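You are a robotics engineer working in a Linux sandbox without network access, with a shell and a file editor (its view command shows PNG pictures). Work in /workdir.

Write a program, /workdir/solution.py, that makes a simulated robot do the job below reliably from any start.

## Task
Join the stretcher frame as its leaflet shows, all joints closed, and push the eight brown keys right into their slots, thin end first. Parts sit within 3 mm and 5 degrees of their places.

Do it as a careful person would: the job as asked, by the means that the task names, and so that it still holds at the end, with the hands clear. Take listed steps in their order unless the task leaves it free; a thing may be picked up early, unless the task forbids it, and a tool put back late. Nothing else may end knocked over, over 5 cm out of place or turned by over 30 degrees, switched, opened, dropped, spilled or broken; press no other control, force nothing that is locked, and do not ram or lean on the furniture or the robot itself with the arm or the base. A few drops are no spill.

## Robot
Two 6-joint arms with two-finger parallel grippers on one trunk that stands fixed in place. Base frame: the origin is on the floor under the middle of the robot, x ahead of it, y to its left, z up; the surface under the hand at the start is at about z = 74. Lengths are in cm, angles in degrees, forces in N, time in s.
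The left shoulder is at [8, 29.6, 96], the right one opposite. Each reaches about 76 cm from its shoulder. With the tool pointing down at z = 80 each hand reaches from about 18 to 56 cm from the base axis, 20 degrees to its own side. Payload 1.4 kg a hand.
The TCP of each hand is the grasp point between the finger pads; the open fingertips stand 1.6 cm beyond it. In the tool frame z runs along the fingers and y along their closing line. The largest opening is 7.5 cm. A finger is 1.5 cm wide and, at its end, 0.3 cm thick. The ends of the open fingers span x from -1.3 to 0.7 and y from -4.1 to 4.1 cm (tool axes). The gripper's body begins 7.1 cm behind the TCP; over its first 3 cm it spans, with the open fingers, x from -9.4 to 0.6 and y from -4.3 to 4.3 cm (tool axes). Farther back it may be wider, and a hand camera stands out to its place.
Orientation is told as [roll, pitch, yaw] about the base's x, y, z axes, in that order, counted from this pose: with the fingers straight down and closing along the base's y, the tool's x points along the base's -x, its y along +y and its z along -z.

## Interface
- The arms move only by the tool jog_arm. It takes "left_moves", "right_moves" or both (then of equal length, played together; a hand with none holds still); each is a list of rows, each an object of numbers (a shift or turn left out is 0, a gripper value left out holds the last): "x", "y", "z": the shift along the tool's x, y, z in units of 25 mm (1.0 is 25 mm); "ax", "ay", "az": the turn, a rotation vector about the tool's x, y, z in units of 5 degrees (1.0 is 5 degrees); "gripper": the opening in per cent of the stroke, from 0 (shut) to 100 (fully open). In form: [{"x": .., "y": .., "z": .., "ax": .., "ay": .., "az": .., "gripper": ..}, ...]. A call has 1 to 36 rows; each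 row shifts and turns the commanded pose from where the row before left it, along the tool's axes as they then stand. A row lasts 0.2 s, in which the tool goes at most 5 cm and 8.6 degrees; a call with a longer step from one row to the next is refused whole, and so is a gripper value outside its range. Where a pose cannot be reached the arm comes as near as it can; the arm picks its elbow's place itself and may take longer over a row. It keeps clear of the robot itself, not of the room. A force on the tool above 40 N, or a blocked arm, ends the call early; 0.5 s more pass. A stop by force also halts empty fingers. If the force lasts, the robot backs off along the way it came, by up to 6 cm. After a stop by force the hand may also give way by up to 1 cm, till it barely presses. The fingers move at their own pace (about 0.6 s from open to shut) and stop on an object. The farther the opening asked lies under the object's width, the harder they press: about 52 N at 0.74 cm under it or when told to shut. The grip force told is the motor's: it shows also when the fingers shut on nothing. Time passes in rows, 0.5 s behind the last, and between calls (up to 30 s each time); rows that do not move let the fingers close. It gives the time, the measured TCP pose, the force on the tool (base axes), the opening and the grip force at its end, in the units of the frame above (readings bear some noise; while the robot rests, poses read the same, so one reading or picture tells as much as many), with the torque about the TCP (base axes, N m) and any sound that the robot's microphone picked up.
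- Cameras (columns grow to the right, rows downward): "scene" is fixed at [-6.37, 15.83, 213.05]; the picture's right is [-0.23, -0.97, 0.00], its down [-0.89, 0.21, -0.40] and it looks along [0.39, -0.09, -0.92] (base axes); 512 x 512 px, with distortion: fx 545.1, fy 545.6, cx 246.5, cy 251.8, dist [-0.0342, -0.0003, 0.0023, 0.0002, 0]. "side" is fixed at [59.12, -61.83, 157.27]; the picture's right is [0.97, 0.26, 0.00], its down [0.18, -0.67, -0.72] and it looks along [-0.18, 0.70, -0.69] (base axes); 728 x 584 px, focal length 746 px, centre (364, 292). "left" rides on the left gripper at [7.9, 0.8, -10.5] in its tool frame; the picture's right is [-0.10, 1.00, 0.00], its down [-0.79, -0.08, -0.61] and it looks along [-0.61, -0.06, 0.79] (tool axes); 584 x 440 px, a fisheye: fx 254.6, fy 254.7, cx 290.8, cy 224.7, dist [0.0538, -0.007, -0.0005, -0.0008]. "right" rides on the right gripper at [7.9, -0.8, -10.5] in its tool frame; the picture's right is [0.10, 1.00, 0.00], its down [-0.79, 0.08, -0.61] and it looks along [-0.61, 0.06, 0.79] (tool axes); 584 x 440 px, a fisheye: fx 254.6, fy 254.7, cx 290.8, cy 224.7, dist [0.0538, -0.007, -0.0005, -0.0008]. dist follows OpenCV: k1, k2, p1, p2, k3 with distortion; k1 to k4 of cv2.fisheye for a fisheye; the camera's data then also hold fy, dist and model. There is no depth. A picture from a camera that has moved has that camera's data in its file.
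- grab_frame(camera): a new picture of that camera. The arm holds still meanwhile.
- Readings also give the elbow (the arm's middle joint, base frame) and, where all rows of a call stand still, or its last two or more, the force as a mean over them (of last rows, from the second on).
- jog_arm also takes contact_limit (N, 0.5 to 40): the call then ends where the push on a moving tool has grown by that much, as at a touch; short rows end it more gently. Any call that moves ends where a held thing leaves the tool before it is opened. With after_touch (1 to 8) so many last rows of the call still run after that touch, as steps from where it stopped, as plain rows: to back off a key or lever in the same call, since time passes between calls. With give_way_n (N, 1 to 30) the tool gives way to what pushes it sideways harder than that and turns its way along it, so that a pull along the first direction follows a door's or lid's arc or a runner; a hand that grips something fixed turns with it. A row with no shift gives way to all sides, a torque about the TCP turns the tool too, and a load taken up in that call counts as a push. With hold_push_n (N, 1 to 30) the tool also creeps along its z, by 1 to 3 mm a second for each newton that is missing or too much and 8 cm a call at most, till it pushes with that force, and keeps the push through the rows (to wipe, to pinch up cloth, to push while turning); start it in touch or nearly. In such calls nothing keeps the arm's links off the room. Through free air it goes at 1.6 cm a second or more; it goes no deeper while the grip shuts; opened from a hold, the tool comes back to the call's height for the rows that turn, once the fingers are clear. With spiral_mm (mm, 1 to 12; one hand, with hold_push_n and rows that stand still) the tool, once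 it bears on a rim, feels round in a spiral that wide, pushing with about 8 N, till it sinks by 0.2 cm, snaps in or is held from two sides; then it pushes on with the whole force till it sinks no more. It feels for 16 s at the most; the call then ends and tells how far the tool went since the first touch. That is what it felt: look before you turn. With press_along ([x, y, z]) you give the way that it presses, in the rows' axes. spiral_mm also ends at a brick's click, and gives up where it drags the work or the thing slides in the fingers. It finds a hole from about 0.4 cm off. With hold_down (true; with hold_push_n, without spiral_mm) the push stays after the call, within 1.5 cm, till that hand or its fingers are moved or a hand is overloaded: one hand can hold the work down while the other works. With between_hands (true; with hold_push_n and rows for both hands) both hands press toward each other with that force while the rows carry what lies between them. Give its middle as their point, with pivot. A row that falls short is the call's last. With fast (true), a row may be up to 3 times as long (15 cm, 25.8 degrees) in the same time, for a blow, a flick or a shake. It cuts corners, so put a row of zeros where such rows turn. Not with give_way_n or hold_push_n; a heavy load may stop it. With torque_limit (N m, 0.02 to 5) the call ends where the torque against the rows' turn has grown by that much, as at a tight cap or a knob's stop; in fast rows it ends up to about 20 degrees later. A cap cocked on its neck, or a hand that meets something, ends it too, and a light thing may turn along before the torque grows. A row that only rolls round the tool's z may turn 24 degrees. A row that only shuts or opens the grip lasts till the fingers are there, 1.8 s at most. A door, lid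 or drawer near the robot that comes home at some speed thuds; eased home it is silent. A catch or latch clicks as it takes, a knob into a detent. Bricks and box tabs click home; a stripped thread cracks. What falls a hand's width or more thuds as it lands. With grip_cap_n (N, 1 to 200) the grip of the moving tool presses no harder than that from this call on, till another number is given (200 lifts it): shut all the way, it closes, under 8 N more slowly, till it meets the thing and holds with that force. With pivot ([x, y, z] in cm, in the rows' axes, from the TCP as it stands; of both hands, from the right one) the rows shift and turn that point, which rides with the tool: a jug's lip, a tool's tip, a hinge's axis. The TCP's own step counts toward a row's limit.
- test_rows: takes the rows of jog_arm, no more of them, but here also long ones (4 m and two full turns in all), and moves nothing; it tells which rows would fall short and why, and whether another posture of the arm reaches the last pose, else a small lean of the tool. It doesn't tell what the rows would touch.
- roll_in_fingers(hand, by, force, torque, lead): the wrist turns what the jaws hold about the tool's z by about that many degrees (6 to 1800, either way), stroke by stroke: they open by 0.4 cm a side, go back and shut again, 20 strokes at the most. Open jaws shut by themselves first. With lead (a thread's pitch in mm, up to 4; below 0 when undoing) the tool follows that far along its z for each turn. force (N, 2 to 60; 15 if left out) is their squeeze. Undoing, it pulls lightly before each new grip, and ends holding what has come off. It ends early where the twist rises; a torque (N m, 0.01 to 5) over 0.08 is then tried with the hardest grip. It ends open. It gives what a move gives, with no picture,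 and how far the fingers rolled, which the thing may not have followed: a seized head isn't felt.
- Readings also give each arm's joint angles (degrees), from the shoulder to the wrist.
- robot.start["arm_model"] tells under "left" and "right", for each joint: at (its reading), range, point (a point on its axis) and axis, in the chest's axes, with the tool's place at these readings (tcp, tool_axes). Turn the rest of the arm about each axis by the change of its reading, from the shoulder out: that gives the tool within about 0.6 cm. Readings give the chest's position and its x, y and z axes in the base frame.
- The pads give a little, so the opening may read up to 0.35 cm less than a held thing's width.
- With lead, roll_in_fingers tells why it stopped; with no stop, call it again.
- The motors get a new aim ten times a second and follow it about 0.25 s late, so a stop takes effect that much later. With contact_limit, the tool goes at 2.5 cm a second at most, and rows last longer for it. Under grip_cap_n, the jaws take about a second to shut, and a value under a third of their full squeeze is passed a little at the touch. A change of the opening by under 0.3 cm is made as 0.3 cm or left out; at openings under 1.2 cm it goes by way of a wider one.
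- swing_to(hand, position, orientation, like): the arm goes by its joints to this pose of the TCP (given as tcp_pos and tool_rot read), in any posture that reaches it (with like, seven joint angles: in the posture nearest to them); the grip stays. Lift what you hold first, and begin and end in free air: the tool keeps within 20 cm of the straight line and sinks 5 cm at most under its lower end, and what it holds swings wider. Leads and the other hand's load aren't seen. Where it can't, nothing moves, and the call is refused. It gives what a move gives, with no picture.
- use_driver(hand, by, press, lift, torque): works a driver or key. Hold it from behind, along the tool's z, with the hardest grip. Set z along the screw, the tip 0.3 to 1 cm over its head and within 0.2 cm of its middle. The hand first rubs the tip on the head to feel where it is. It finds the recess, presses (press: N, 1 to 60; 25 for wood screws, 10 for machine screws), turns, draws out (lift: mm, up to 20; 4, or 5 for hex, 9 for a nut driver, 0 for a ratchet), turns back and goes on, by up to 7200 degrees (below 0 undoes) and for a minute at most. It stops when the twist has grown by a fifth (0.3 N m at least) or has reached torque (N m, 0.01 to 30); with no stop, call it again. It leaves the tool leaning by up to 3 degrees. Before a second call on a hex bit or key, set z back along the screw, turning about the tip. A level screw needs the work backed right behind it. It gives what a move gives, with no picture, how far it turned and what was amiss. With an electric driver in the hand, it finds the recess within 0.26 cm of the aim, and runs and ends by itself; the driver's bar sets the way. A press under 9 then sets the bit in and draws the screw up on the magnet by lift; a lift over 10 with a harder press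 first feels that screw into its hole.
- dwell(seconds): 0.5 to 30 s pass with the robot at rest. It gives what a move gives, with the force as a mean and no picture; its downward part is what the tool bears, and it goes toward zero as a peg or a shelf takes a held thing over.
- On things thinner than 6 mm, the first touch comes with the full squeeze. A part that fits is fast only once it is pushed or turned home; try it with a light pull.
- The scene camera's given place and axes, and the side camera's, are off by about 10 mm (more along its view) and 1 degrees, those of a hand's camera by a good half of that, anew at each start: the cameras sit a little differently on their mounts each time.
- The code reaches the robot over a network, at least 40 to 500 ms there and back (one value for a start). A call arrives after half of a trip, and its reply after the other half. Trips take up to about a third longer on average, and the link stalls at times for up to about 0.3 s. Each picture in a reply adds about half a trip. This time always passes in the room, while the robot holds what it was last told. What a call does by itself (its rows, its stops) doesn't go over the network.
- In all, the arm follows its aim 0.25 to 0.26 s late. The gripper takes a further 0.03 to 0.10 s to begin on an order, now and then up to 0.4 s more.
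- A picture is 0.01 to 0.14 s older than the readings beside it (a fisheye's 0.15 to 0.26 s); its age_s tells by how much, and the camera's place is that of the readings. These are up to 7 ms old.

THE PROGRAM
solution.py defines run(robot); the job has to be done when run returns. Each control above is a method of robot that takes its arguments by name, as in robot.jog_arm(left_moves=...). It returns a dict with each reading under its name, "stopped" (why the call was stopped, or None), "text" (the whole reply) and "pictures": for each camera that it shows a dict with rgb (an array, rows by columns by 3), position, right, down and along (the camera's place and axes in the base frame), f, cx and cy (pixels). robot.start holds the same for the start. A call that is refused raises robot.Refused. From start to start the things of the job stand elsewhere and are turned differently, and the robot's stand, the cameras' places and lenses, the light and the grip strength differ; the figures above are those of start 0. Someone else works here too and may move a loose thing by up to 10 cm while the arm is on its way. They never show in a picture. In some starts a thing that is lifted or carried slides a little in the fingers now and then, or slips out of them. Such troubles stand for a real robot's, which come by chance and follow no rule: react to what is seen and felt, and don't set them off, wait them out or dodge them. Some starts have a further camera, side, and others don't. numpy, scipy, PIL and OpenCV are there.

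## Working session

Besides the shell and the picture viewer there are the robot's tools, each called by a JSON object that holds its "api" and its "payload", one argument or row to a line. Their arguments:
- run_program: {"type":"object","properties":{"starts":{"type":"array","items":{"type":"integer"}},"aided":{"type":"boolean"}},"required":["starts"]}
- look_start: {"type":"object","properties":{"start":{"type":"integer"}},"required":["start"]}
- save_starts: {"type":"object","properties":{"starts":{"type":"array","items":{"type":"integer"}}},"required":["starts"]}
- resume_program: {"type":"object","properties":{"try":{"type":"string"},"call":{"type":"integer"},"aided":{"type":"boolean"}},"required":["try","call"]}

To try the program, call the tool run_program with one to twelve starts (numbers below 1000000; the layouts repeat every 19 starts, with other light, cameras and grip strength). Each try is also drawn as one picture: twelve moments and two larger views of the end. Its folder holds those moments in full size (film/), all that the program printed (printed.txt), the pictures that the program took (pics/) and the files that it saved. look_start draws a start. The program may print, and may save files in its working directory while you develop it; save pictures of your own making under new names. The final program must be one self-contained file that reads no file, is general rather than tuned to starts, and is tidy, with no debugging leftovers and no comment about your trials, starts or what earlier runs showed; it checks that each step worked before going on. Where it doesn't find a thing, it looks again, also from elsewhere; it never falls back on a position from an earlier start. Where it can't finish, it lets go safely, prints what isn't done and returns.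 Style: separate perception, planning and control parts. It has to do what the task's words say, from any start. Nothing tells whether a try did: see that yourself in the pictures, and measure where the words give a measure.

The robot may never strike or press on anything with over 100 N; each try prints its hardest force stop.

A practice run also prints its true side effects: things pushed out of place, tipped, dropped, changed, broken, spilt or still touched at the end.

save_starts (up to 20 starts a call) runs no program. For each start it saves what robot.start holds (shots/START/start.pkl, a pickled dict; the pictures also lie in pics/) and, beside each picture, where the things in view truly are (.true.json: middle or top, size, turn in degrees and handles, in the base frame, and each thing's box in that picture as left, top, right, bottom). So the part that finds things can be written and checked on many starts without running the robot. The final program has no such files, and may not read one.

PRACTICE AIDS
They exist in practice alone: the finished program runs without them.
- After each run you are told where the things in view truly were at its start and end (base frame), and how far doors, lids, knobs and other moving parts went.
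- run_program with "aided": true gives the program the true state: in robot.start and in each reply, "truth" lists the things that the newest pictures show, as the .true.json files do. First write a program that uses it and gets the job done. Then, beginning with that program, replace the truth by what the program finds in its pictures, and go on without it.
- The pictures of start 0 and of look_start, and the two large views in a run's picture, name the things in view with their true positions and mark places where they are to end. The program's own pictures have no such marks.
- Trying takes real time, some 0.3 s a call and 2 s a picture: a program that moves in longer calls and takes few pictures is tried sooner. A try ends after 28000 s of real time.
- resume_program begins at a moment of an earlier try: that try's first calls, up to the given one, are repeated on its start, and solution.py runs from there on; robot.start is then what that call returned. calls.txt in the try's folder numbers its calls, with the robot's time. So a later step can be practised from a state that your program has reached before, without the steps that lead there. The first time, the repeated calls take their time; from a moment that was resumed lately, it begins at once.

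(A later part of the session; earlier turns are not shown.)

```bash
cd /workdir && cat src/75_skills.py
```

```text
# ======================================================================================
# Control: looking, taking, laying down, sliding and keying
# ======================================================================================

PARKED = {"left": pose((18, 52, 97), TOOL_DOWN), "right": pose((18, -52, 97), TOOL_DOWN)}
KEY_GRIP, LIGHT_GRIP, SQUEEZE = 12.0, 3.0, 25.0
TOUCH = 18.0            # a rise in force that friction alone doesn't give
LOWEST_TIP = TABLE_Z + 0.15
HOVER, PRELOAD = 0.3, 0.35      # how high a bar is lined up, and how far under the bench it is then told to be


def backed_off(tool, height):
    """The tool drawn back along its fingers till their tips are at this height."""
    lowest = hand_at(tool, 4.0)[:, 2].min()
    return tool @ pose((0, 0, -max(height - lowest, 0) / max(-tool[2, 2], 0.5)))


def top_of(thing):
    return thing.pose[2, 3] + thing.shape.half[2]


class Skills:
    """The single acts of the job. Each checks its outcome and raises a Setback if that is wrong."""

    def __init__(self, robot, planner):
        self.planner, self.eyes, self.world = planner, planner.eyes, planner.world
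        self.arms = {name: Arm(robot, self.world, name) for name in HANDS}
        self.aimed = []     # the hand and the pose that it was last sent to

    def park(self, *names):
        """Takes hands to the robot's sides, out of the way and out of the fixed camera's view."""
        for arm in map(self.arms.get, names):
            if norm(arm.tool[:3, 3] - PARKED[arm.name][:3, 3]) < 6:
                continue
            if self.eyes.terrain is None:
                arm.move(PARKED[arm.name])
            else:
                arm.move(*self.planner.space().travel(arm.model, PARKED[arm.name], arm.opening))

    def reach(self, name, tool, opening):
        """Brings an empty hand to a pose."""
        self.park(*(other for other in HANDS if other != name))
        arm = self.arms[name]
        self.aimed = [(arm.model, tool)]
        arm.move(*self.planner.space().travel(arm.model, tool, opening), opening=opening)
        return arm

    def survey(self):
        self.park(*HANDS)
        self.eyes.survey()

    def view(self, points, normal=UP, names=HANDS, height=86.0):
        """Looks at points of a face with a hand's camera."""
        name, tool = self.planner.viewpoint(points, normal, names, height)
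        self.reach(name, tool, FULL_OPENING)
        return self.eyes.look(name)

    def hover(self, name, opening, thing, over, tolerance):
        """Brings a hand to the pose that over() gives for the thing, and corrects it by what the camera shows."""
        planned = thing.pose
        arm = self.reach(name, shifted(over(), 1.5 * UP), opening)
        for again in (False, True, True):
            self.eyes.look(name)
            moved = difference(thing.pose, planned)
            if thing.lost or norm(moved[:3]) > 1.2 or norm(moved[3:]) > 10:
                raise Setback("the part has moved")
            off = norm(difference(over(), arm.tool)[:2])
            arm.steer(over(), shift=0.1, turn=0.5)
            if off < (2 if again else 1) * tolerance:
                break
        return arm

    @staticmethod
    def descend(arm, tool, tolerance):
        for _ in range(2):
            arm.steer(tool, speed=0.8, shift=tolerance, turn=0.6, contact_limit=TOUCH)
            miss = difference(tool, arm.tool)[:3]
            if norm(miss) < 0.4:
                break
            if arm.lead[:3] @ unit(miss) > 0.8:
                raise Setback("the fingers are blocked")

    def take(self, thing, name, hold):
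        """Closes a hand on a part."""
        is_key = thing.shape is KEY
        height = top_of(thing) + 0.6
        if thing in self.planner.joined and is_key:
            height = BAR_TOP + 0.3
        arm = self.hover(name, hold.opening, thing, lambda: backed_off(thing.pose @ hold.tool, height),
                         0.0 if is_key else 0.3)
        tool = thing.pose @ hold.tool
        self.descend(arm, shifted(tool, max(LOWEST_TIP - hand_at(tool, hold.opening)[:, 2].min(), 0) * UP),
                     0.07 if is_key else 0.15)
        arm.grip(0, KEY_GRIP if is_key else FULL_FORCE)
        self.world.attach(thing, arm.model)
        self.world.seat(thing, (0.05, 0.05, 0.04, 1, 1, 3) if is_key else (0.04, 0.05, 0.08, 1, 0.5, 0.5))
        if not is_key:
            self.feel_side(arm)
        self.check_grip(arm)
        return arm

    @staticmethod
    def feel_side(arm):
        """A bar is higher than wide, so the opening tells whether it lies on its side."""
        bar = arm.load
        for shape in (bar.shape.kind, ROLLED[bar.shape.kind]):
            if -0.13 < arm.opening - 2 * shape.core[1] < 0.06:
                bar.tumbled = False
                if shape is not bar.shape:
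                    bar.shape = shape
                    raise Setback("the bar lies on another face")

    @staticmethod
    def grips(arm):
        return -0.5 < arm.opening - 2 * arm.load.shape.core[1] < 0.6

    def check_grip(self, arm):
        if not self.grips(arm):
            raise Setback("the part is not between the fingers")

    def look_at_load(self, arm, doubt=0.08):
        """Sees how the part lies in the fingers; it may have slid."""
        self.check_grip(arm)
        thing = arm.load
        self.world.loosen([thing], doubt * np.array([1, 0.25, 1, 5, 20, 5]), arm.tool)
        if thing not in self.eyes.look(arm.name).seen and thing.shape is not KEY:
            self.set_down(arm, shifted(arm.tool, self.drop_of(thing) * UP), 0.8)
            raise Setback("the part has slid in the fingers")

    def drop_of(self, thing):
        """How far a part in the hand must rise to rest on what is under it."""
        return min(self.planner.space(thing).rise(apply(thing.pose, footprint(thing.shape)), 0.0), 0.0)

    @staticmethod
    def rise_of(arm):
        """How far a key in the hand must rise to clear the bars; a bar stays low."""
        return max(BAR_TOP + 1 - arm.load.pose[2, 3], 0) if arm.load.shape is KEY else 0.0

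    def lift(self, arm):
        tool = shifted(arm.tool, (1.5 if arm.load.shape is KEY else 0.9) * UP)
        arm.move(in_reach(arm.model, tool), speed=0.8)
        self.look_at_load(arm)

    def carry(self, arm, path):
        self.aimed = [(arm.model, path[-1])]
        arm.move(*path, speed=2.5, turn=6.0)
        self.look_at_load(arm)

    def lay(self, arm, where):
        """Lowers the part in the hand to a pose on the bench and lets go."""
        thing = arm.load
        tool = where @ inverse(thing.grip)
        tool = shifted(tool, max(LOWEST_TIP - hand_at(tool, arm.opening)[:, 2].min(), 0.04) * UP)
        arm.steer(shifted(tool, max(thing.pose[2, 3] - where[2, 3], 0.5) * UP), shift=0.1, turn=0.4, tries=2)
        self.set_down(arm, tool, 0.15)

    def set_down(self, arm, tool, doubt):
        """Lowers the hand to a pose, or till the part in it stands, and lets go."""
        thing = arm.load
        try:
            arm.steer(tool, speed=0.8, shift=0.12, turn=0.6, tries=2, contact_limit=TOUCH)
        except Setback:
            doubt = 0.8
        self.let_go(arm)
        self.world.loosen([thing], doubt * np.array([1, 1, 1.5, 13, 13, 20 if thing.shape is KEY else 5]))
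        self.world.rest([thing], rest_height(thing.shape))
        self.withdraw(arm, top_of(thing))

    def let_go(self, arm, gap=1.3):
        arm.grip(arm.opening + gap)
        self.world.detach(arm.load)

    def withdraw(self, arm, top):
        """Draws the fingers back from a part, and sees how it lies."""
        arm.move(backed_off(arm.tool, top + 1.5), speed=1.5)
        self.eyes.look(arm.name)

    def pull(self, bar, plan):
        """Lays the shut fingers over a bar's far edge and draws it nearer."""
        arm = self.hover(plan.name, 0.0, bar, lambda: shifted(bar.pose @ plan.hold.tool, 1.3 * UP), 0.2)
        way = -np.sign(plan.hold.skew) * bar.pose[:3, 1]
        arm.nudge(-1.3 * UP, 0.5)
        self.world.put(bar, plan.result, (1, 1, 0.003, 0.02, 0.02, 6))
        bar.tumbled = True
        arm.nudge(0.5 * way - 1.3 * UP, 0.4)
        arm.nudge(plan.length * way, 0.6)
        arm.nudge(5 * UP)
        self.eyes.look(arm.name)

    def drag(self, key, grasp, step):
        """Sets the shut fingertips on a key and drags it over the bench."""
        arm = self.hover(grasp.name, 0.0, key, lambda: backed_off(key.pose @ grasp.hold.tool, BAR_TOP + 0.3), 0.0)
        self.descend(arm, key.pose @ grasp.hold.tool, 0.1)
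        arm.press_to(arm.model.reading[2, 3], PRELOAD)
        self.world.put(key, shifted(key.pose, step), (0.7, 0.7, 0.003, 0.02, 0.02, 12))
        arm.shove(step)
        arm.relax()
        self.withdraw(arm, BAR_TOP)

    def tip_over(self, arm, where, side):
        """Tips the bar in the hand, which lies on its side, over its edge and lets it fall upright."""
        bar = arm.load
        shape, to_tool = bar.shape, inverse(bar.grip)
        tools = [where @ tipped(shape, side, angle) @ to_tool for angle in np.linspace(0, TIPPING, 6)]
        arm.move(*shifted(tools, LOW_LIFT * UP), speed=1.5, turn=5.0)
        with contextlib.suppress(Setback):
            arm.steer(tools[-1], speed=0.5, shift=0.12, turn=1.0, contact_limit=TOUCH)
        self.let_go(arm, 0.5)
        bar.shape, bar.tumbled, bar.facing = shape.kind, True, min(bar.facing, 1.0)
        self.world.put(bar, level(where @ tipped(shape, side, 90), BAR_Z), (1, 1, 0.003, 0.02, 0.02, 4))
        arm.move(arm.tool @ pose((0, 0, -4)), speed=0.6)
        arm.move(in_reach(arm.model, shifted(arm.tool, 5 * UP)), speed=1.5)
        self.eyes.look(arm.name)

    def jolt(self, frame):
        """Something has touched the frame: it may have moved as a whole, and each bar by itself."""
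        bars = [bar for bar in frame.bars() if not bar.holder]
        self.world.loosen(bars, (0.15, 0.15, 0, 0, 0, 0.4))
        for bar in bars:
            self.world.loosen([bar], (0.1, 0.1, 0, 0, 0, 0.4))

    def slide(self, frame, bar, grasp):
        """Slides a bar that lies before its joints home along the bench."""
        arm = self.take(bar, grasp.name, grasp.hold)
        floor = arm.model.reading[2, 3]
        self.eyes.look(arm.name)
        if frame.entered(bar):
            arm.press_to(floor, PRELOAD)
            self.ease(arm, frame)
        else:
            self.thread(arm, frame, floor)
        for gap in (0.5, 0.0, 0.0):
            before = frame.misfit(bar).gap
            if before > gap + 0.25:
                self.glide(arm, frame, gap)
                if frame.misfit(bar).gap > max(before - 0.15, 0.7):
                    break
        arm.relax()
        if bar is frame.closing:
            self.square_up(arm, frame)
        else:
            self.straighten(arm, frame)
        self.leave_bar(arm)

    def thread(self, arm, frame, floor):
        """Gets the tenons into the mortises; where one misses, it draws the bar in the hand back and tries anew."""
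        bar = arm.load
        for _ in range(2 if bar is frame.closing else 4):
            self.line_up(arm, frame, floor)
            self.ease(arm, frame)
            self.glide(arm, frame, ENTERED - 0.6)
            if not frame.entered(bar) and frame.misfit(bar).gap < ENTERED:
                self.glide(arm, frame, 0.7)
            if frame.entered(bar):
                return
            slack = max(arm.opening - 2 * bar.shape.core[1], 0)
            arm.relax()
            arm.shove((max(TENON_LENGTH + 0.2 - frame.misfit(bar).gap, 0.2) + slack) * frame.stamped.pose[:3, 1])
            arm.relax()
            arm.grip(0)
            self.world.seat(bar, (0.04, 0.02, 0.08, 0.3, 0.5, 0.3))
            self.jolt(frame)
            self.world.loosen(frame.pieces, (0.1, 0.3, 0, 0, 0, 1), frame.stamped.pose)
            self.look_at_load(arm)
        raise Setback("a tenon does not go in")

    def press(self, frame, bar, grasp, farther):
        """Presses the joined frame shut by one of its long bars, and pushes it so much farther."""
        arm = self.take(bar, grasp.name, grasp.hold)
        self.square_up(arm, frame, farther)
        self.leave_bar(arm)

    def square_up(self, arm, frame, farther=0.0):
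        """Pushes the long bar in the hand against the rest, and shifts it along itself till the frame is square."""
        bar = arm.load
        others = [other for other in frame.bars() if other is not bar]
        arm.grip(0, LIGHT_GRIP)
        self.world.seat(bar, (0.04, 0.02, 0.08, 0.3, 0.5, 0.3))
        self.settle(arm)
        push = max(frame.widest_gap(), 0) + 0.1 + farther
        for _ in range(5 + int(farther)):
            arm.shove(bar.pose[:3, :3] @ (frame.racking(), min(push, 1.0), 0), bar.pose[:3, 1])
            self.settle(arm)
            self.world.shift(others, max(-frame.misfit(frame.closing).gap, 0) * bar.pose[:3, 1])
            frame.link_pieces()
            self.world.loosen(others, (0.15, 0.2, 0, 0, 0, 0.6), bar.pose)
            for piece in frame.pieces:
                self.world.loosen([piece], (0.05, 0.1, 0, 0, 0, 1.0), piece.pose)
            self.jolt(frame)
            self.eyes.look(arm.name)
            push = max(push - 1.0, 0.05)
            if any(other.lost for other in others):
                raise Setback("the frame has moved")
            if abs(frame.racking()) < 0.08 and push < 0.1:
                break
        arm.relax()

    def leave_bar(self, arm):
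        bar = arm.load
        self.let_go(arm)
        self.world.loosen([bar], (0.05, 0.05, 0.1, 1, 1, 0.3))
        self.world.rest([bar], BAR_Z)
        self.withdraw(arm, BAR_TOP)

    def line_up(self, arm, frame, floor):
        """Sets the bar in the hand down right before its joints. floor is the height read while it lies on the bench."""
        bar, bias = arm.load, 0.0
        for _ in range(3):
            for _ in range(3):
                where = shifted(frame.mouth(bar), HOVER * UP - bias * frame.stamped.pose[:3, 0])
                arm.steer(where @ inverse(bar.grip), speed=0.6, turn=0.4)
                self.look_at_load(arm, 0.02)
                if abs(frame.off_line(bar) + bias) < 0.08:
                    break
            aimed = frame.off_line(bar)
            arm.press_to(floor, PRELOAD / (2 if bar is frame.closing else 1))
            self.settle(arm)
            if abs(frame.off_line(bar)) < 0.12:
                break
            bias = np.clip(frame.off_line(bar) - aimed, -0.2, 0.2)
            arm.nudge((PRELOAD + HOVER) * UP)

    def ease(self, arm, frame):
        """Loosens the grip, so that the bar lies flat on the bench whatever the wrist does.

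        A piece is then kept pressed down lightly; the closing bar is left free, to be pushed by one finger.
        """
        bar = arm.load
        if bar is frame.closing:
            self.let_go(arm, 0.4)
            self.world.rest([bar], BAR_Z)
            way, slack = -frame.stamped.pose[:3, 1], arm.opening / 2 - bar.shape.half[1]
            arm.nudge((slack + 0.1) * way + HOVER * UP, 0.2)
            self.world.shift([bar], max((arm.tool - bar.pose)[:3, 3] @ way - slack, 0) * way)
            self.world.attach(bar, arm.model)
            self.world.loosen([bar], (0.02, 0.05, 0, 0, 0, 0.3), arm.tool)
        else:
            arm.grip(0, LIGHT_GRIP)
            self.settle(arm)

    def settle(self, arm):
        self.world.loosen([arm.load], (0.015, 0.02, 0.1, 1, 2, 0.3), arm.tool)
        self.world.rest([arm.load], BAR_Z)

    def step_to(self, arm, where):
        """The level step of the tool that takes the bar in it to a pose."""
        return difference(where @ inverse(level(arm.load.pose, BAR_Z)) @ arm.tool, arm.tool)

    def glide(self, arm, frame, gap):
        """Moves the bar in the hand over the bench till it is this far from home, and sees where it has got to."""
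        bar, stamped = arm.load, frame.stamped
        way, across = -unit(stamped.pose[:3, 1] * (1, 1, 0)), unit(stamped.pose[:3, 0] * (1, 1, 0))
        for _ in range(10):
            step, misfit = self.step_to(arm, frame.place_of(bar, gap)), frame.misfit(bar)
            ahead = misfit.gap - gap
            if ahead < 0.06:
                break
            stride = 0.25 if misfit.gap > TENON_LENGTH - 0.1 else 0.6
            guided = bar is frame.closing and misfit.gap < TENON_LENGTH - 0.7
            aside = 0 if guided else -0.5 * np.clip(frame.off_line(bar), -0.3, 0.3) * min(ahead / 0.25, 1)
            turn = 0 if bar is frame.closing else 0.4 * step[5]
            arm.nudge(np.r_[min(ahead + 0.05, stride) * way + aside * across, 0, 0, turn], 0.25)
            self.settle(arm)
        pushed = [other for other in frame.bars() if other is not bar] if bar is frame.closing else [stamped]
        beyond = max(-frame.misfit(bar).gap, 0)
        frame.keep_solid()
        self.world.shift(pushed, beyond * way)
        self.world.loosen(pushed, (0.05, 0.3, 0, 0, 0, 0.8), stamped.pose)
        self.jolt(frame)
        self.eyes.look(arm.name)
        frame.keep_solid()
        if stamped.lost:
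            raise Setback("the frame has moved")

    def straighten(self, arm, frame):
        """Swings a piece that is home about its joint till it stands square."""
        piece = arm.load
        for _ in range(3):
            near, far = frame.tenons(piece)
            if abs(far) < 0.07:
                break
            joint = frame.place_of(piece, 0)[:3, 3] - (SHORT_HALF + 1) * frame.stamped.pose[:3, 1]
            swing = pose(joint) @ flat(0, 0, 0, np.degrees(far / (2 * SHORT_HALF + 3.2))) @ pose(-joint)
            arm.nudge(self.step_to(arm, swing @ level(piece.pose, BAR_Z)), 0.3)
            self.settle(arm)

    def aim(self, arm, slot, offset):
        """Brings the tip of the key in the hand to just before its slot; gives the step that is still to be made.

        The joints stick, so the height that counts is the mean of those after a swing up and a swing down.
        """
        key = arm.load

        def miss():
            return apply(slot.key_at(-0.3), (KEY_HALF, *offset)) - apply(key.pose, (KEY_HALF, 0, 0))

        step = miss()
        for _ in range(3):
            arm.wiggle(step, 0.25, 2)
            first = miss()[2]
            arm.wiggle(np.zeros(3), -0.25, 1)
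            self.eyes.look(arm.name)
            step = np.r_[miss()[:2], (first + miss()[2]) / 2]
            if norm(step) < 0.2:
                break
        return step

    def advance(self, arm, frame, slot, step, swing, strokes):
        """Works the key in the hand along its slot; gives how deep it is then."""
        key = arm.load
        arm.wiggle(step, swing, strokes)
        self.jolt(frame)
        self.world.loosen([slot.bar], (0, 0.2, 0, 0, 0, 0.6), slot.bar.pose)
        self.world.loosen([key], (0.05, 0.02, 0.05, 0.5, 2, 0.5), arm.tool)
        self.eyes.look(arm.name)
        self.check_grip(arm)
        return slot.tip_of(key)[0]

    def enter(self, arm, frame, slot):
        """Puts the key in the hand part way into its slot; a light grip lets it follow the slot."""
        key = arm.load
        if slot.tip_of(key)[0] < 0:
            ready = slot.key_at(KEY_READY, True)
            arm.steer(shifted(ready, (key.pose[2, 3] - ready[2, 3]) * UP) @ inverse(key.grip), shift=0.15, turn=1, tries=2)
            self.descend(arm, ready @ inverse(key.grip), 0.15)
        arm.grip(0, LIGHT_GRIP)
        self.look_at_load(arm)
        for aside, above in ((0, 0.05), (-0.1, -0.2), (0.1, 0.3), (-0.2, 0.05)):
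            depth, way = slot.tip_of(key)[0], slot.key_at(0, True)[:3, 0]
            if depth <= KEY_CAUGHT:
                arm.nudge(self.aim(arm, slot, (aside * (slot.corner or 1) - 0.04 * slot.corner, above)), 0.2)
                depth = self.advance(arm, frame, slot, slot.key_at(0)[:3, 0], 0.32, 6)
            gain = np.inf
            while KEY_CAUGHT < depth < KEY_ENTRY - 0.3 and gain > 0.25:
                gain = self.advance(arm, frame, slot, (KEY_ENTRY + 0.15 - depth) * way, 0.18, 5) - depth
                depth += gain
            if depth > KEY_HELD:
                self.leave_key(arm, slot)
                return self.withdraw(arm, BAR_TOP)
            arm.nudge(-(max(depth, 0) + 1.2) * way, 0.3)
            self.look_at_load(arm)
            if frame.openness() > 1.2:
                break
        raise Setback("a key does not go in")

    def leave_key(self, arm, slot):
        """Lets go of a key that sticks in its slot."""
        key = arm.load
        arm.relax()
        self.let_go(arm, 0.6)
        where = inverse(slot.bar.pose) @ key.pose
        self.world.tie(key, slot.bar, slot.bar.pose @ level(where, 0), (0.1, 0.1, 0.05, 1, 2, 2))

    def squeeze(self, frame, slot, key, grasp):
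        """Closes the jaws across a key and its bar, which pushes the key home without moving the bar."""
        spare = (KEY_HOME - slot.tip_of(key)[0]) / 2

        def tool(back):
            return slot.key_at(KEY_HOME) @ pose((-back, 0, 0)) @ grasp.hold.tool

        arm = self.hover(grasp.name, FULL_OPENING, slot.bar, lambda: backed_off(tool(spare), BAR_TOP + 0.5), 0.15)
        self.descend(arm, tool(spare), 0.1)
        arm.steer(tool(0), speed=0.4, tries=1)
        arm.grip(0, 2 * LIGHT_GRIP)
        span = arm.grip(0, SQUEEZE)
        arm.grip(span + 1.0)
        self.jolt(frame)
        if span > KEY_SPAN - 0.5:
            depth = min(KEY_HOME + KEY_SPAN - span * abs(grasp.hold.tool[0, 1]), KEY_HOME)
            self.world.tie(key, slot.bar, slot.key_at(depth), (0.06, 0.06, 0.03, 1, 1, 2))
        else:
            self.world.unsettle(key)
        self.withdraw(arm, BAR_TOP)

    def recover(self, frame):
        """After a setback: puts down whatever a hand still holds, and raises the hands."""
        for arm in self.arms.values():
            thing = arm.load
            if thing and not self.grips(arm):
                self.world.lose(thing)
                arm.grip(max(arm.opening, 2 * thing.shape.half[1]) + 0.8)
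            elif thing:
                self.put_down(arm, frame)
            if hand_at(arm.tool, arm.opening)[:, 2].min() < BAR_TOP + 1:
                if frame:
                    self.jolt(frame)
                try:
                    self.withdraw(arm, BAR_TOP)
                except Setback:
                    arm.move(in_reach(arm.model, shifted(arm.tool, 5 * UP)), speed=1.5)

    def put_down(self, arm, frame):
        thing = arm.load
        for slot in frame.slots if frame and thing.shape is KEY else ():
            if slot.holds(thing):
                return self.leave_key(arm, slot)
        if thing.pose[2, 3] > rest_height(thing.shape) + 0.35:
            try:
                arm.move(in_reach(arm.model, shifted(arm.tool, (0.5 + self.rise_of(arm)) * UP)), speed=1.5)
                where, path, _ = Route(self.planner, thing).destination(arm.name, False)
                self.carry(arm, path)
                return self.lay(arm, where)
            except Setback:
                if not arm.load or not self.grips(arm):
                    raise
                return self.set_down(arm, shifted(arm.tool, self.drop_of(thing) * UP), 0.3)
        arm.relax()
        self.let_go(arm, 0.8)
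        self.world.loosen([thing], (0.3, 0.3, 0.3, 3, 3, 3))
        self.world.rest([thing], rest_height(thing.shape))
```

```bash
cd /workdir && cat src/60_plan.py && cat src/70_arm.py
```

```text
# ======================================================================================
# Planning: where to build, how to get each part there, and where to look from
# ======================================================================================

REGRASP = 3.0       # the cost of laying a part down and taking it again

Grasp = namedtuple("Grasp", "name hold cost blockers")
Pull = namedtuple("Pull", "name hold length result cost blockers")


class Route:
    """The cheapest way to get a part to one of some goals, by way of free spots; without goals, to any free spot.

    A goal is a list of poses that the part passes in one hold; it is carried to the first of them.
    """

    def __init__(self, planner, thing, goals=(), clear=()):
        self.hands, self.thing, self.goals = planner.world.hands, thing, np.array(goals)
        self.space = space = planner.space(thing)
        upright, self.holds = holds_for(thing.shape)
        self.spots, price = planner.spots(thing.shape, space, clear)
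        places = np.array([space.free_holds(hand, self.spots, upright) for hand in self.hands.values()])
        self.goal_space = planner.space(*planner.world.keys) if thing.shape is KEY else space
        final = np.full((len(HANDS), len(upright.costs)), np.inf)
        if len(goals):
            final = np.array([self.goal_space.free_holds(hand, self.goals, upright).max(1).min(0)
                              for hand in self.hands.values()])
        self.to_go = np.full(len(price), np.inf) if len(goals) else price
        for _ in range(3):
            by_spot = (places + self.to_go[:, None]).min(1, initial=np.inf)
            if len(goals):
                onward = np.minimum(final, by_spot)
                self.to_go = (places + onward[:, None]).min((0, 2)) + REGRASP + price
        repeats = len(self.holds.costs) // len(upright.costs)
        may_finish = (self.holds.skews == 0) | (thing.shape is not KEY)
        self.onward = np.minimum(np.where(may_finish, np.tile(final, repeats), np.inf), np.tile(by_spot, repeats))
        self.to_go = self.to_go + 0.02 * np.linalg.norm(self.spots[:, :2, 3] - thing.pose[:2, 3], axis=1)

    def grasp(self, most_skew):
        """The best hold to begin with, or None if the part can't be taken where it lies."""
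        options = []
        for (name, hand), onward in zip(self.hands.items(), self.onward):
            cost, touched = self.space.rate_holds(hand, self.thing.pose, self.holds)
            cost = np.where(np.abs(self.holds.skews) > most_skew, np.inf, cost + onward)
            best = cost.argmin()
            options.append(Grasp(name, self.holds[best], cost[best], self.space.named(touched[best])))
        best = min(options, key=lambda option: option.cost)
        return best if np.isfinite(best.cost) else None

    def destination(self, name, may_finish):
        """With the part in hand: where to take it, the path, and whether that is a goal."""
        hand, to_tool = self.hands[name], inverse(self.thing.grip)
        options = []
        if may_finish and len(self.goals):
            cost, touched = self.goal_space.rate(hand, self.goals @ to_tool, hand.opening + 1.3, 0.0)
            cost = np.where(touched, np.inf, cost).max(1)
            options += [(cost[k], self.goals[k, 0], True) for k in np.argsort(cost)[:6]]
        cost, touched = self.space.rate(hand, shifted(self.spots @ to_tool, 0.4 * UP), hand.opening + 1.3, 1.0)
        cost = np.where(touched, np.inf, cost) + self.to_go
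        options += [(cost[k], self.spots[k], False) for k in np.argsort(cost)[:12]]
        for cost, where, is_goal in sorted(options, key=lambda option: option[0]):
            path = self.space.carry(hand, self.thing, where) if np.isfinite(cost) else None
            if path:
                return where, path, is_goal
        raise Setback("no way to carry the part on")


class Planner:
    """Chooses the frame's site, holds, pulls and viewpoints from what is believed."""

    def __init__(self, eyes):
        self.eyes, self.world = eyes, eyes.world
        self.site = None        # the stamped bar's pose in the finished frame
        self.wait = LEAST_WAIT  # how far from it the other long bar waits
        self.joined = []        # the parts that are in the frame, which stay
        self.viewed = []        # where the hands' cameras have looked from
        self.shunned = []       # the hands and poses at which something went wrong

    def space(self, *without):
        things = [thing for thing in self.world.things if thing not in without]
        fixed = [thing for thing in things if thing in self.joined or thing.shape is RACK]
        return Space(self.eyes.terrain, [thing for thing in things if thing not in fixed], fixed, self.shunned[-12:])

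    def choose_site(self):
        """Finds the place on the bare bench at which the hands do all the joining and keying most easily."""
        space = Space(self.eyes.terrain, fixed=[self.world.rack])
        sites = flat(*lattice(np.arange(42, 64, 0.75), np.arange(-34, 35, 2), [BAR_Z], 90 + np.arange(-12, 13, 4)).T)
        around = lattice(np.linspace(-22.5, 22.5, 31), np.linspace(-4, LEAST_WAIT + 1.5, 18), [0])
        cells = cells_of(apply(sites, around))
        sites = sites[(space.bench[cells] & (space.hard[cells] <= TABLE_Z)).all(1)]
        if not len(sites):
            raise Setback("no room on the bench for the frame")
        longs = [Body(LONG, home) for home in (pose(), CLOSING_HOME)]
        shorts = [Body(SHORT, home) for home in SHORT_HOMES]
        tasks = [(bar.pose, holds_for(bar.shape)[0]) for bar in longs + shorts + [Body(LONG, flat(0, LEAST_WAIT, 0, 180))]]
        for slot in slots_of(longs, shorts):
            tasks += [(slot.key_at(KEY_ENTRY + 0.6), holds_for(KEY)[0]), (slot.key_at(KEY_HOME), squeezes_for(slot.corner))]
        cost = np.zeros(len(sites))
        for where, holds in tasks:
            each = [space.rate_holds(hand, sites @ where, holds)[0].min(1) for hand in self.world.hands.values()]
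            cost += np.minimum(np.min(each, 0), 50)
        cost += 0.05 * np.abs(np.degrees(np.arctan2(sites[:, 1, 0], sites[:, 0, 0])) - 90)
        self.site, self.wait = sites[cost.argmin()], LEAST_WAIT
        while self.wait < LEAST_WAIT + 2:
            beyond = self.waiting_place() @ pose((0, -0.5, 0))
            cells = cells_of(apply(beyond @ pose((0, -0.5, 0)), footprint(LONG)))
            reached = min(space.rate_holds(hand, beyond, holds_for(LONG)[0])[0].min() for hand in self.world.hands.values())
            if not (space.bench[cells] & (space.hard[cells] <= TABLE_Z)).all() or reached > 3:
                break
            self.wait += 0.25
        return cost.min()

    def lanes(self):
        """The strips in which the three short pieces are laid down and slid home."""
        return [Zone(self.site @ flat(at, FRAME_DEPTH / 2 + STAGING_GAP, 0, 90), np.array([9.3, 3.9]))
                for at in (CORNER_AT, 0, -CORNER_AT)]

    def waiting_place(self):
        return self.site @ flat(0, self.wait, 0, 180)

    def spots(self, shape, space, clear):
        """Free level poses for a part outside the zones to keep clear, and a price for each."""
        rows = lattice(CORNER_AT / 6 * np.arange(-22, 23), self.wait / 8 * np.arange(-4, 11),
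                       [rest_height(shape) - BAR_Z], np.arange(0, 360, 30))
        spots = level(self.site, BAR_Z) @ flat(*rows.T)
        points = apply(spots, footprint(shape))
        cells = cells_of(points)
        room = space.room()[cells].min(1)
        wider = [Zone(zone.pose, zone.half + 0.25) for zone in clear]
        free = space.bench[cells].all(1) & (room > (1.8 if shape is KEY else 0.2)) & ~within(points, wider)
        price = 0.4 * np.maximum(3 - room, 0)
        if shape is not KEY:
            later = self.lanes() + zones_at(LONG, self.site, 0.55) + zones_at(LONG, self.waiting_place(), 0.55)
            price += 2.0 * sum(within(points, [zone]) for zone in later)
        return spots[free], price[free]

    def lying_in(self, zones, *without):
        """The loose parts that reach into these zones."""
        return [thing for thing in self.space(*without).things if within(apply(thing.pose, footprint(thing.shape)), zones)]

    def hold_for(self, poses, holds, *without):
        """The best hold that serves at all of these poses of a part; if it must be, close to the arm's limits."""
        space, options = self.space(*without), []
        for (name, hand), least in itertools.product(self.world.hands.items(), (LEAST_MARGIN, -1.5)):
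            cost, touched = space.rate_holds(hand, np.array(poses), holds, least)
            best = cost.max(0).argmin()
            bits = np.bitwise_or.reduce(touched[:, best])
            options.append(Grasp(name, holds[best], cost[:, best].max() + 5 * (least < 0), space.named(bits)))
        best = min(options, key=lambda option: option.cost)
        if not np.isfinite(best.cost):
            raise Setback("no hand reaches the part")
        return best

    def drift(self, frame):
        """How far the frame has been pushed beyond its site, to the stamped bar's side."""
        return (self.site - frame.stamped.pose)[:3, 3] @ self.site[:3, 1]

    def press_for(self, frame):
        """The long bar by which to press the frame shut, the hold, and how far to push on toward the site."""
        drift, options = self.drift(frame), []
        for bar, side, price in ((frame.closing, -1, 0.0), (frame.stamped, 1, 1.0 - 4 * drift)):
            farther = np.clip(side * drift - 1.0, 0, 4)
            with contextlib.suppress(Setback):
                grasp = self.hold_for([bar.pose, bar.pose @ pose((0, 0.8 + farther, 0))], holds_for(LONG)[0], bar)
                options.append((grasp.cost + price, bar, grasp, farther))
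        if not options:
            raise Setback("no hand reaches the frame")
        return min(options, key=lambda option: option[0])[1:]

    def tipping_for(self, bar, side):
        """The poses through which a bar that lies on its side is best tipped upright, and the zones to clear for it."""
        loose = self.space(bar).things
        space = self.space(bar, *loose)
        spots, _ = self.spots(bar.shape, space, ())
        swept = lattice(np.linspace(-1, 1, 21) * bar.shape.half[0], side * np.array([1.5, 3.5, 5.5]), [0])
        cells = cells_of(apply(spots, swept))
        spots = spots[(space.bench[cells] & (space.room()[cells] > 0.5)).all(1)]
        zones = [Zone(pose((0, side * 1.5, 0)), bar.shape.half[:2] + (0.8, 3.5)), Zone(pose((0, side * 6, 0)), (11, 8.5))]
        cost = 0.05 * np.linalg.norm(spots[:, :2, 3] - bar.pose[:2, 3], axis=1)
        for thing in loose:
            cost += 2 * REGRASP * within(apply(np.linalg.inv(spots) @ thing.pose, footprint(thing.shape)), zones)
        last = tipped(bar.shape, side, TIPPING)
        way = shifted([pose(), tipped(bar.shape, side, TIPPING / 2), last, last @ pose(6 * UP)], np.outer((0, 0.5, 0.5, 0.5), UP))
        chosen, holds = np.argsort(cost)[:900], holds_for(bar.shape)[0]
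        cost = cost[chosen] + np.min([(space.free_holds(hand, spots[chosen, None] @ way, holds).max(1)
                                       + np.minimum(space.free_holds(hand, bar.pose, holds), 5 * REGRASP)).min(1)
                                      for hand in self.world.hands.values()], 0)
        if not np.isfinite(cost.min(initial=np.inf)):
            raise Setback("no room to tip a bar upright")
        spot = spots[chosen[cost.argmin()]]
        return spot @ way, [Zone(spot @ zone.pose, np.array(zone.half)) for zone in zones]

    def drag_for(self, key):
        """Where to drag a key that can't be taken as it lies, and the touch for that."""
        space = self.space(key)
        steps = lattice(np.arange(-4, 5), np.arange(-4, 5), [0])
        ways = shifted(np.tile(key.pose, (4, len(steps), 1, 1)), np.linspace(0.25, 1, 4)[:, None, None] * steps)
        room = space.room()[cells_of(apply(ways, footprint(KEY)))]
        cost = np.min([space.free_holds(hand, ways[-1], holds_for(KEY)[1]).min(1) for hand in self.world.hands.values()], 0)
        cost += 0.5 * np.linalg.norm(steps, axis=1) + 20 * (room == 0).mean((0, 2)) - np.minimum(room[-1].min(1), 3)
        if not np.isfinite(cost.min()):
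            raise Setback("a key can't be taken where it lies")
        return self.hold_for([key.pose, ways[-1, cost.argmin()]], key_touches(), key), steps[cost.argmin()]

    def pull_for(self, bar, most_skew):
        """The best way to draw a bar that lies too far off toward an arm."""
        space, hooks, holds = self.space(bar), hooks_for(bar.shape), holds_for(bar.shape)[1]
        allowed = np.abs(holds.skews) <= most_skew
        places, sides = np.round(hooks.tools[:, :3, :] @ (0.1, 0, 0.6, 1), 1)[:, 0], np.sign(hooks.skews)
        options = []
        for name, hand in self.world.hands.items():
            side = np.sign((bar.pose[:3, 3] - hand.kinematics.base) @ bar.pose[:3, 1])
            cost, touched = space.rate_holds(hand, bar.pose @ pose((0, 0.3 * side, 0)), hooks)
            for at, length in itertools.product(np.unique(places), (2.5, 4.5, 7.0)):
                best = np.where((places == at) & (sides == side), cost, np.inf).argmin()
                poses = [bar.pose @ drawn(bar.shape, at, -side * part) for part in np.linspace(0.5, length + 0.7, 5)]
                if not np.isfinite(cost[best]) or places[best] != at or abs(yaw_of(inverse(bar.pose) @ poses[-1])) > 30:
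                    continue
                cells = cells_of(apply(np.array(poses), footprint(bar.shape)))
                if not space.bench[cells].all() or (space.hard[cells] > TABLE_Z).any():
                    continue
                result = bar.pose @ drawn(bar.shape, at, -side * length)
                after = min(min(space.rate_holds(other, result, holds)[0][allowed].min(),
                                14 - 0.3 * min(other.margins(result @ holds.tools[allowed]).max(), 0))
                            for other in self.world.hands.values())
                bits = touched[best] | np.bitwise_or.reduce(space.labels[cells], None)
                options.append(Pull(name, hooks[best], length, result,
                                    cost[best] + after + BLOCKED * (bits != 0), space.named(bits)))
        if not options:
            raise Setback("a part lies out of reach")
        return min(options, key=lambda option: option.cost)

    def viewpoint(self, points, normal, names=HANDS, height=86.0):
        """The hand and pose from which to see these points of a face best, other than those used lately."""
        space, options = self.space(), []
        for name in names:
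            hand = self.world.hands[name]
            tools = shifted(view_poses(), (*hand.kinematics.base[:2], height))
            cameras = tools @ hand.mount
            rays = points - cameras[:, None, :3, 3]
            pixels = hand.lens.pixels(rays @ cameras[:, :3, :3])
            fingers = Body(gripper_shape(7.5, 0.6), inverse(hand.mount), rides=True)
            clear = cv2.erode((hand.lens.usable & ~silhouette(hand.lens, [fingers]).astype(bool)).astype(np.uint8), disc(12))
            facing = np.maximum(-unit(rays) @ normal, 0)
            worth = (sample(clear, pixels) * facing ** 1.5 * 25 / np.maximum(np.linalg.norm(rays, axis=-1), 20)).mean(1)
            cost = space.rate(hand, tools, 7.5, 6.0)[0] + 50 * (space.rise(hand_at(tools, 7.5), 2.5) > 0)
            for used in self.viewed[-5:]:
                cost += 8 * np.exp(-np.linalg.norm(cameras[:, :3, 3] - used, axis=1) / 6)
            score = worth - 0.03 * cost
            options.append((score.max(), name, tools[score.argmax()]))
        _, name, tool = max(options, key=lambda option: option[0])
        self.viewed.append((tool @ self.world.hands[name].mount)[:3, 3])
        return name, tool


def drawn(shape, at, length):
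    """How a bar moves, in its own frame, when it is drawn sideways at this place: off its middle, it swings."""
    if at == 0:
        return pose((0, length, 0))
    arm = np.sign(at) * np.hypot(at, 0.95 * shape.half[0])
    return flat(at - arm, 0, 0, np.degrees(length / arm)) @ pose((arm - at, 0, 0))


@functools.cache
def view_poses():
    """Poses to look from, about an arm's base and at height 0."""
    rows = lattice(np.arange(24, 65, 6), np.arange(-70, 71, 10), (-90, -45, 0, 45, 90), (0, 20, 40))
    return np.array([flat(0, 0, 0, swing) @ pose((radius, 0, 0), rot((0, -lean, 0)) @ rot((0, 0, yaw)) @ TOOL_DOWN)
                     for radius, swing, yaw, lean in rows])


# ======================================================================================
# Control: one arm
# ======================================================================================

FULL_OPENING, FULL_FORCE = 7.5, 200.0
LEAST_ELBOW = 33.0


class Arm:
    """Moves one tool to true poses; it keeps track of the pose that the motors are told to hold."""

    def __init__(self, robot, world, name):
        self.robot, self.world, self.name = robot, world, name
        self.model = world.hands[name]
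        self.command = self.model.reading

    @property
    def tool(self):
        return self.model.tool

    @property
    def opening(self):
        return self.model.opening

    @property
    def lead(self):
        """How far the command lies from where the arm has got to."""
        return difference(self.command, self.model.reading)

    @property
    def load(self):
        return next((thing for thing in self.world.things if thing.holder is self.model), None)

    def send(self, rows, **options):
        """Plays rows; it is a setback if the arm stops early or falls short."""
        for first in range(0, len(rows), 36):
            try:
                reply = self.robot.jog_arm(**{self.name + "_moves": rows[first:first + 36]}, **options)
            except self.robot.Refused as refusal:
                self.command = self.model.reading
                raise Setback(f"a move was refused: {refusal}") from refusal
            self.world.read(reply)
            short = [key for key in reply if "out of reach" in key and any("az" in row for row in rows)]
            stopped = reply["stopped"] or next(iter(short), None)
            if stopped:
                self.command = self.model.reading
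                raise Setback(stopped)

    def play(self, commands, speed, turn, opening=None, **options):
        """Takes the command smoothly through a list of poses, at most speed cm and turn degrees a row."""
        knots = [self.command] + commands
        elbows = self.model.kinematics.solve(np.array(knots))[:, 2]
        if elbows[1:].min() < min(LEAST_ELBOW, elbows[0] - 0.5):
            raise Setback("the arm would be stretched")
        steps = [difference(b, a) for a, b in zip(knots, knots[1:])]
        marks = np.cumsum([0] + [max(norm(s[:3]) / speed, norm(s[3:]) / turn, 1e-6) for s in steps])
        count = int(np.ceil(marks[-1] + min(marks[-1], 3.0)))
        pace = np.minimum(np.minimum(np.arange(1, count + 1), np.arange(count, 0, -1)), 4.0)
        rows, last = [], self.command
        for mark in np.cumsum(pace) / pace.sum() * marks[-1]:
            k = min(np.searchsorted(marks, mark), len(steps)) - 1
            now = nudged(knots[k], steps[k] * (mark - marks[k]) / (marks[k + 1] - marks[k]))
            local = inverse(last) @ now
            values = np.r_[local[:3, 3] / 2.5, rot_vector(local[:3, :3]) / 5.0]
            rows.append(dict(zip(("x", "y", "z", "ax", "ay", "az"), map(float, values))))
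            last = now
        if opening is not None:
            rows[0]["gripper"], options["grip_cap_n"] = 100 * min(opening / FULL_OPENING, 1.0), FULL_FORCE
        self.command = commands[-1]
        self.send(rows, **options)

    def move(self, *tools, speed=3.0, turn=7.0, **options):
        """Goes through true tool poses in free air, on straight lines."""
        if norm(self.lead[:3]) > 0.6 or norm(self.lead[3:]) > 2.0:
            self.command = self.model.reading
        self.play([self.model.reading_for(tool) for tool in tools], speed, turn, **options)

    def nudge(self, step, speed=1.0, **options):
        """Shifts and turns the command by a step in the base frame."""
        self.play([nudged(self.command, np.r_[step, np.zeros(6 - len(step))])], speed, 3.0, **options)

    def steer(self, tool, speed=1.0, shift=0.06, turn=0.5, tries=3, **options):
        """Goes straight to a true pose close by, and works off what the joints' friction leaves.

        The wrist sticks in small turns, which would shift the tool; so these are left out.
        """
        wanted = self.model.reading_for(tool)
        for share in [1.0] + [0.85] * (tries - 1):
            left = difference(wanted, self.model.reading)
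            left[3:] *= norm(left[3:]) >= turn
            if norm(left[:3]) < shift and not left[3:].any():
                break
            self.nudge(share * left, speed, **options)

    def shove(self, step, onward=np.zeros(3)):
        """Shifts the tool over the bench against friction: the command goes ahead till the readings have followed.

        In the direction onward the tool may overshoot; it isn't drawn back.
        """
        end = self.model.reading[:3, 3] + step
        for _ in range(14):
            left = (end - self.model.reading[:3, 3]) * (1, 1, 0)
            left -= min(left @ onward, 0) * onward
            if norm(left) < 0.06 or norm(self.lead[:3]) > 4:
                break
            self.nudge(unit(left) * min(norm(left) + 0.04, 0.5), 0.25)

    def press_to(self, floor, depth):
        """Tells the tool to be under a height as read; the depth holds at 40 cm from the base, nearer the arm is stiffer."""
        radius = norm(self.command[:2, 3] - self.model.kinematics.base[:2])
        self.nudge((floor - depth * min(radius / 40, 1) - self.command[2, 3]) * UP, 0.3)

    def relax(self):
        """Takes back most of the push with which the hand leans on something."""
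        lead = self.lead[:3]
        if norm(lead) > 0.25:
            self.nudge(-lead * (1 - 0.15 / norm(lead)))

    def wiggle(self, step, swing, strokes):
        """Shifts the command slowly while it swings up and down, the last time to the side that swing names."""
        swings = [swing * (-1) ** k for k in reversed(range(strokes))] + [0.0]
        self.play([shifted(self.command, step * k / len(swings) + swing * UP) for k, swing in enumerate(swings, 1)], 0.17, 3.0)

    def grip(self, opening, force=FULL_FORCE):
        """Sets the opening; with opening 0 it squeezes with that force. Gives the opening reached."""
        row = {"gripper": 100 * min(opening / FULL_OPENING, 1.0)}
        self.send([row] + [{"x": 0.0}] * (5 if force < FULL_FORCE else 1), grip_cap_n=force)
        return self.opening
```

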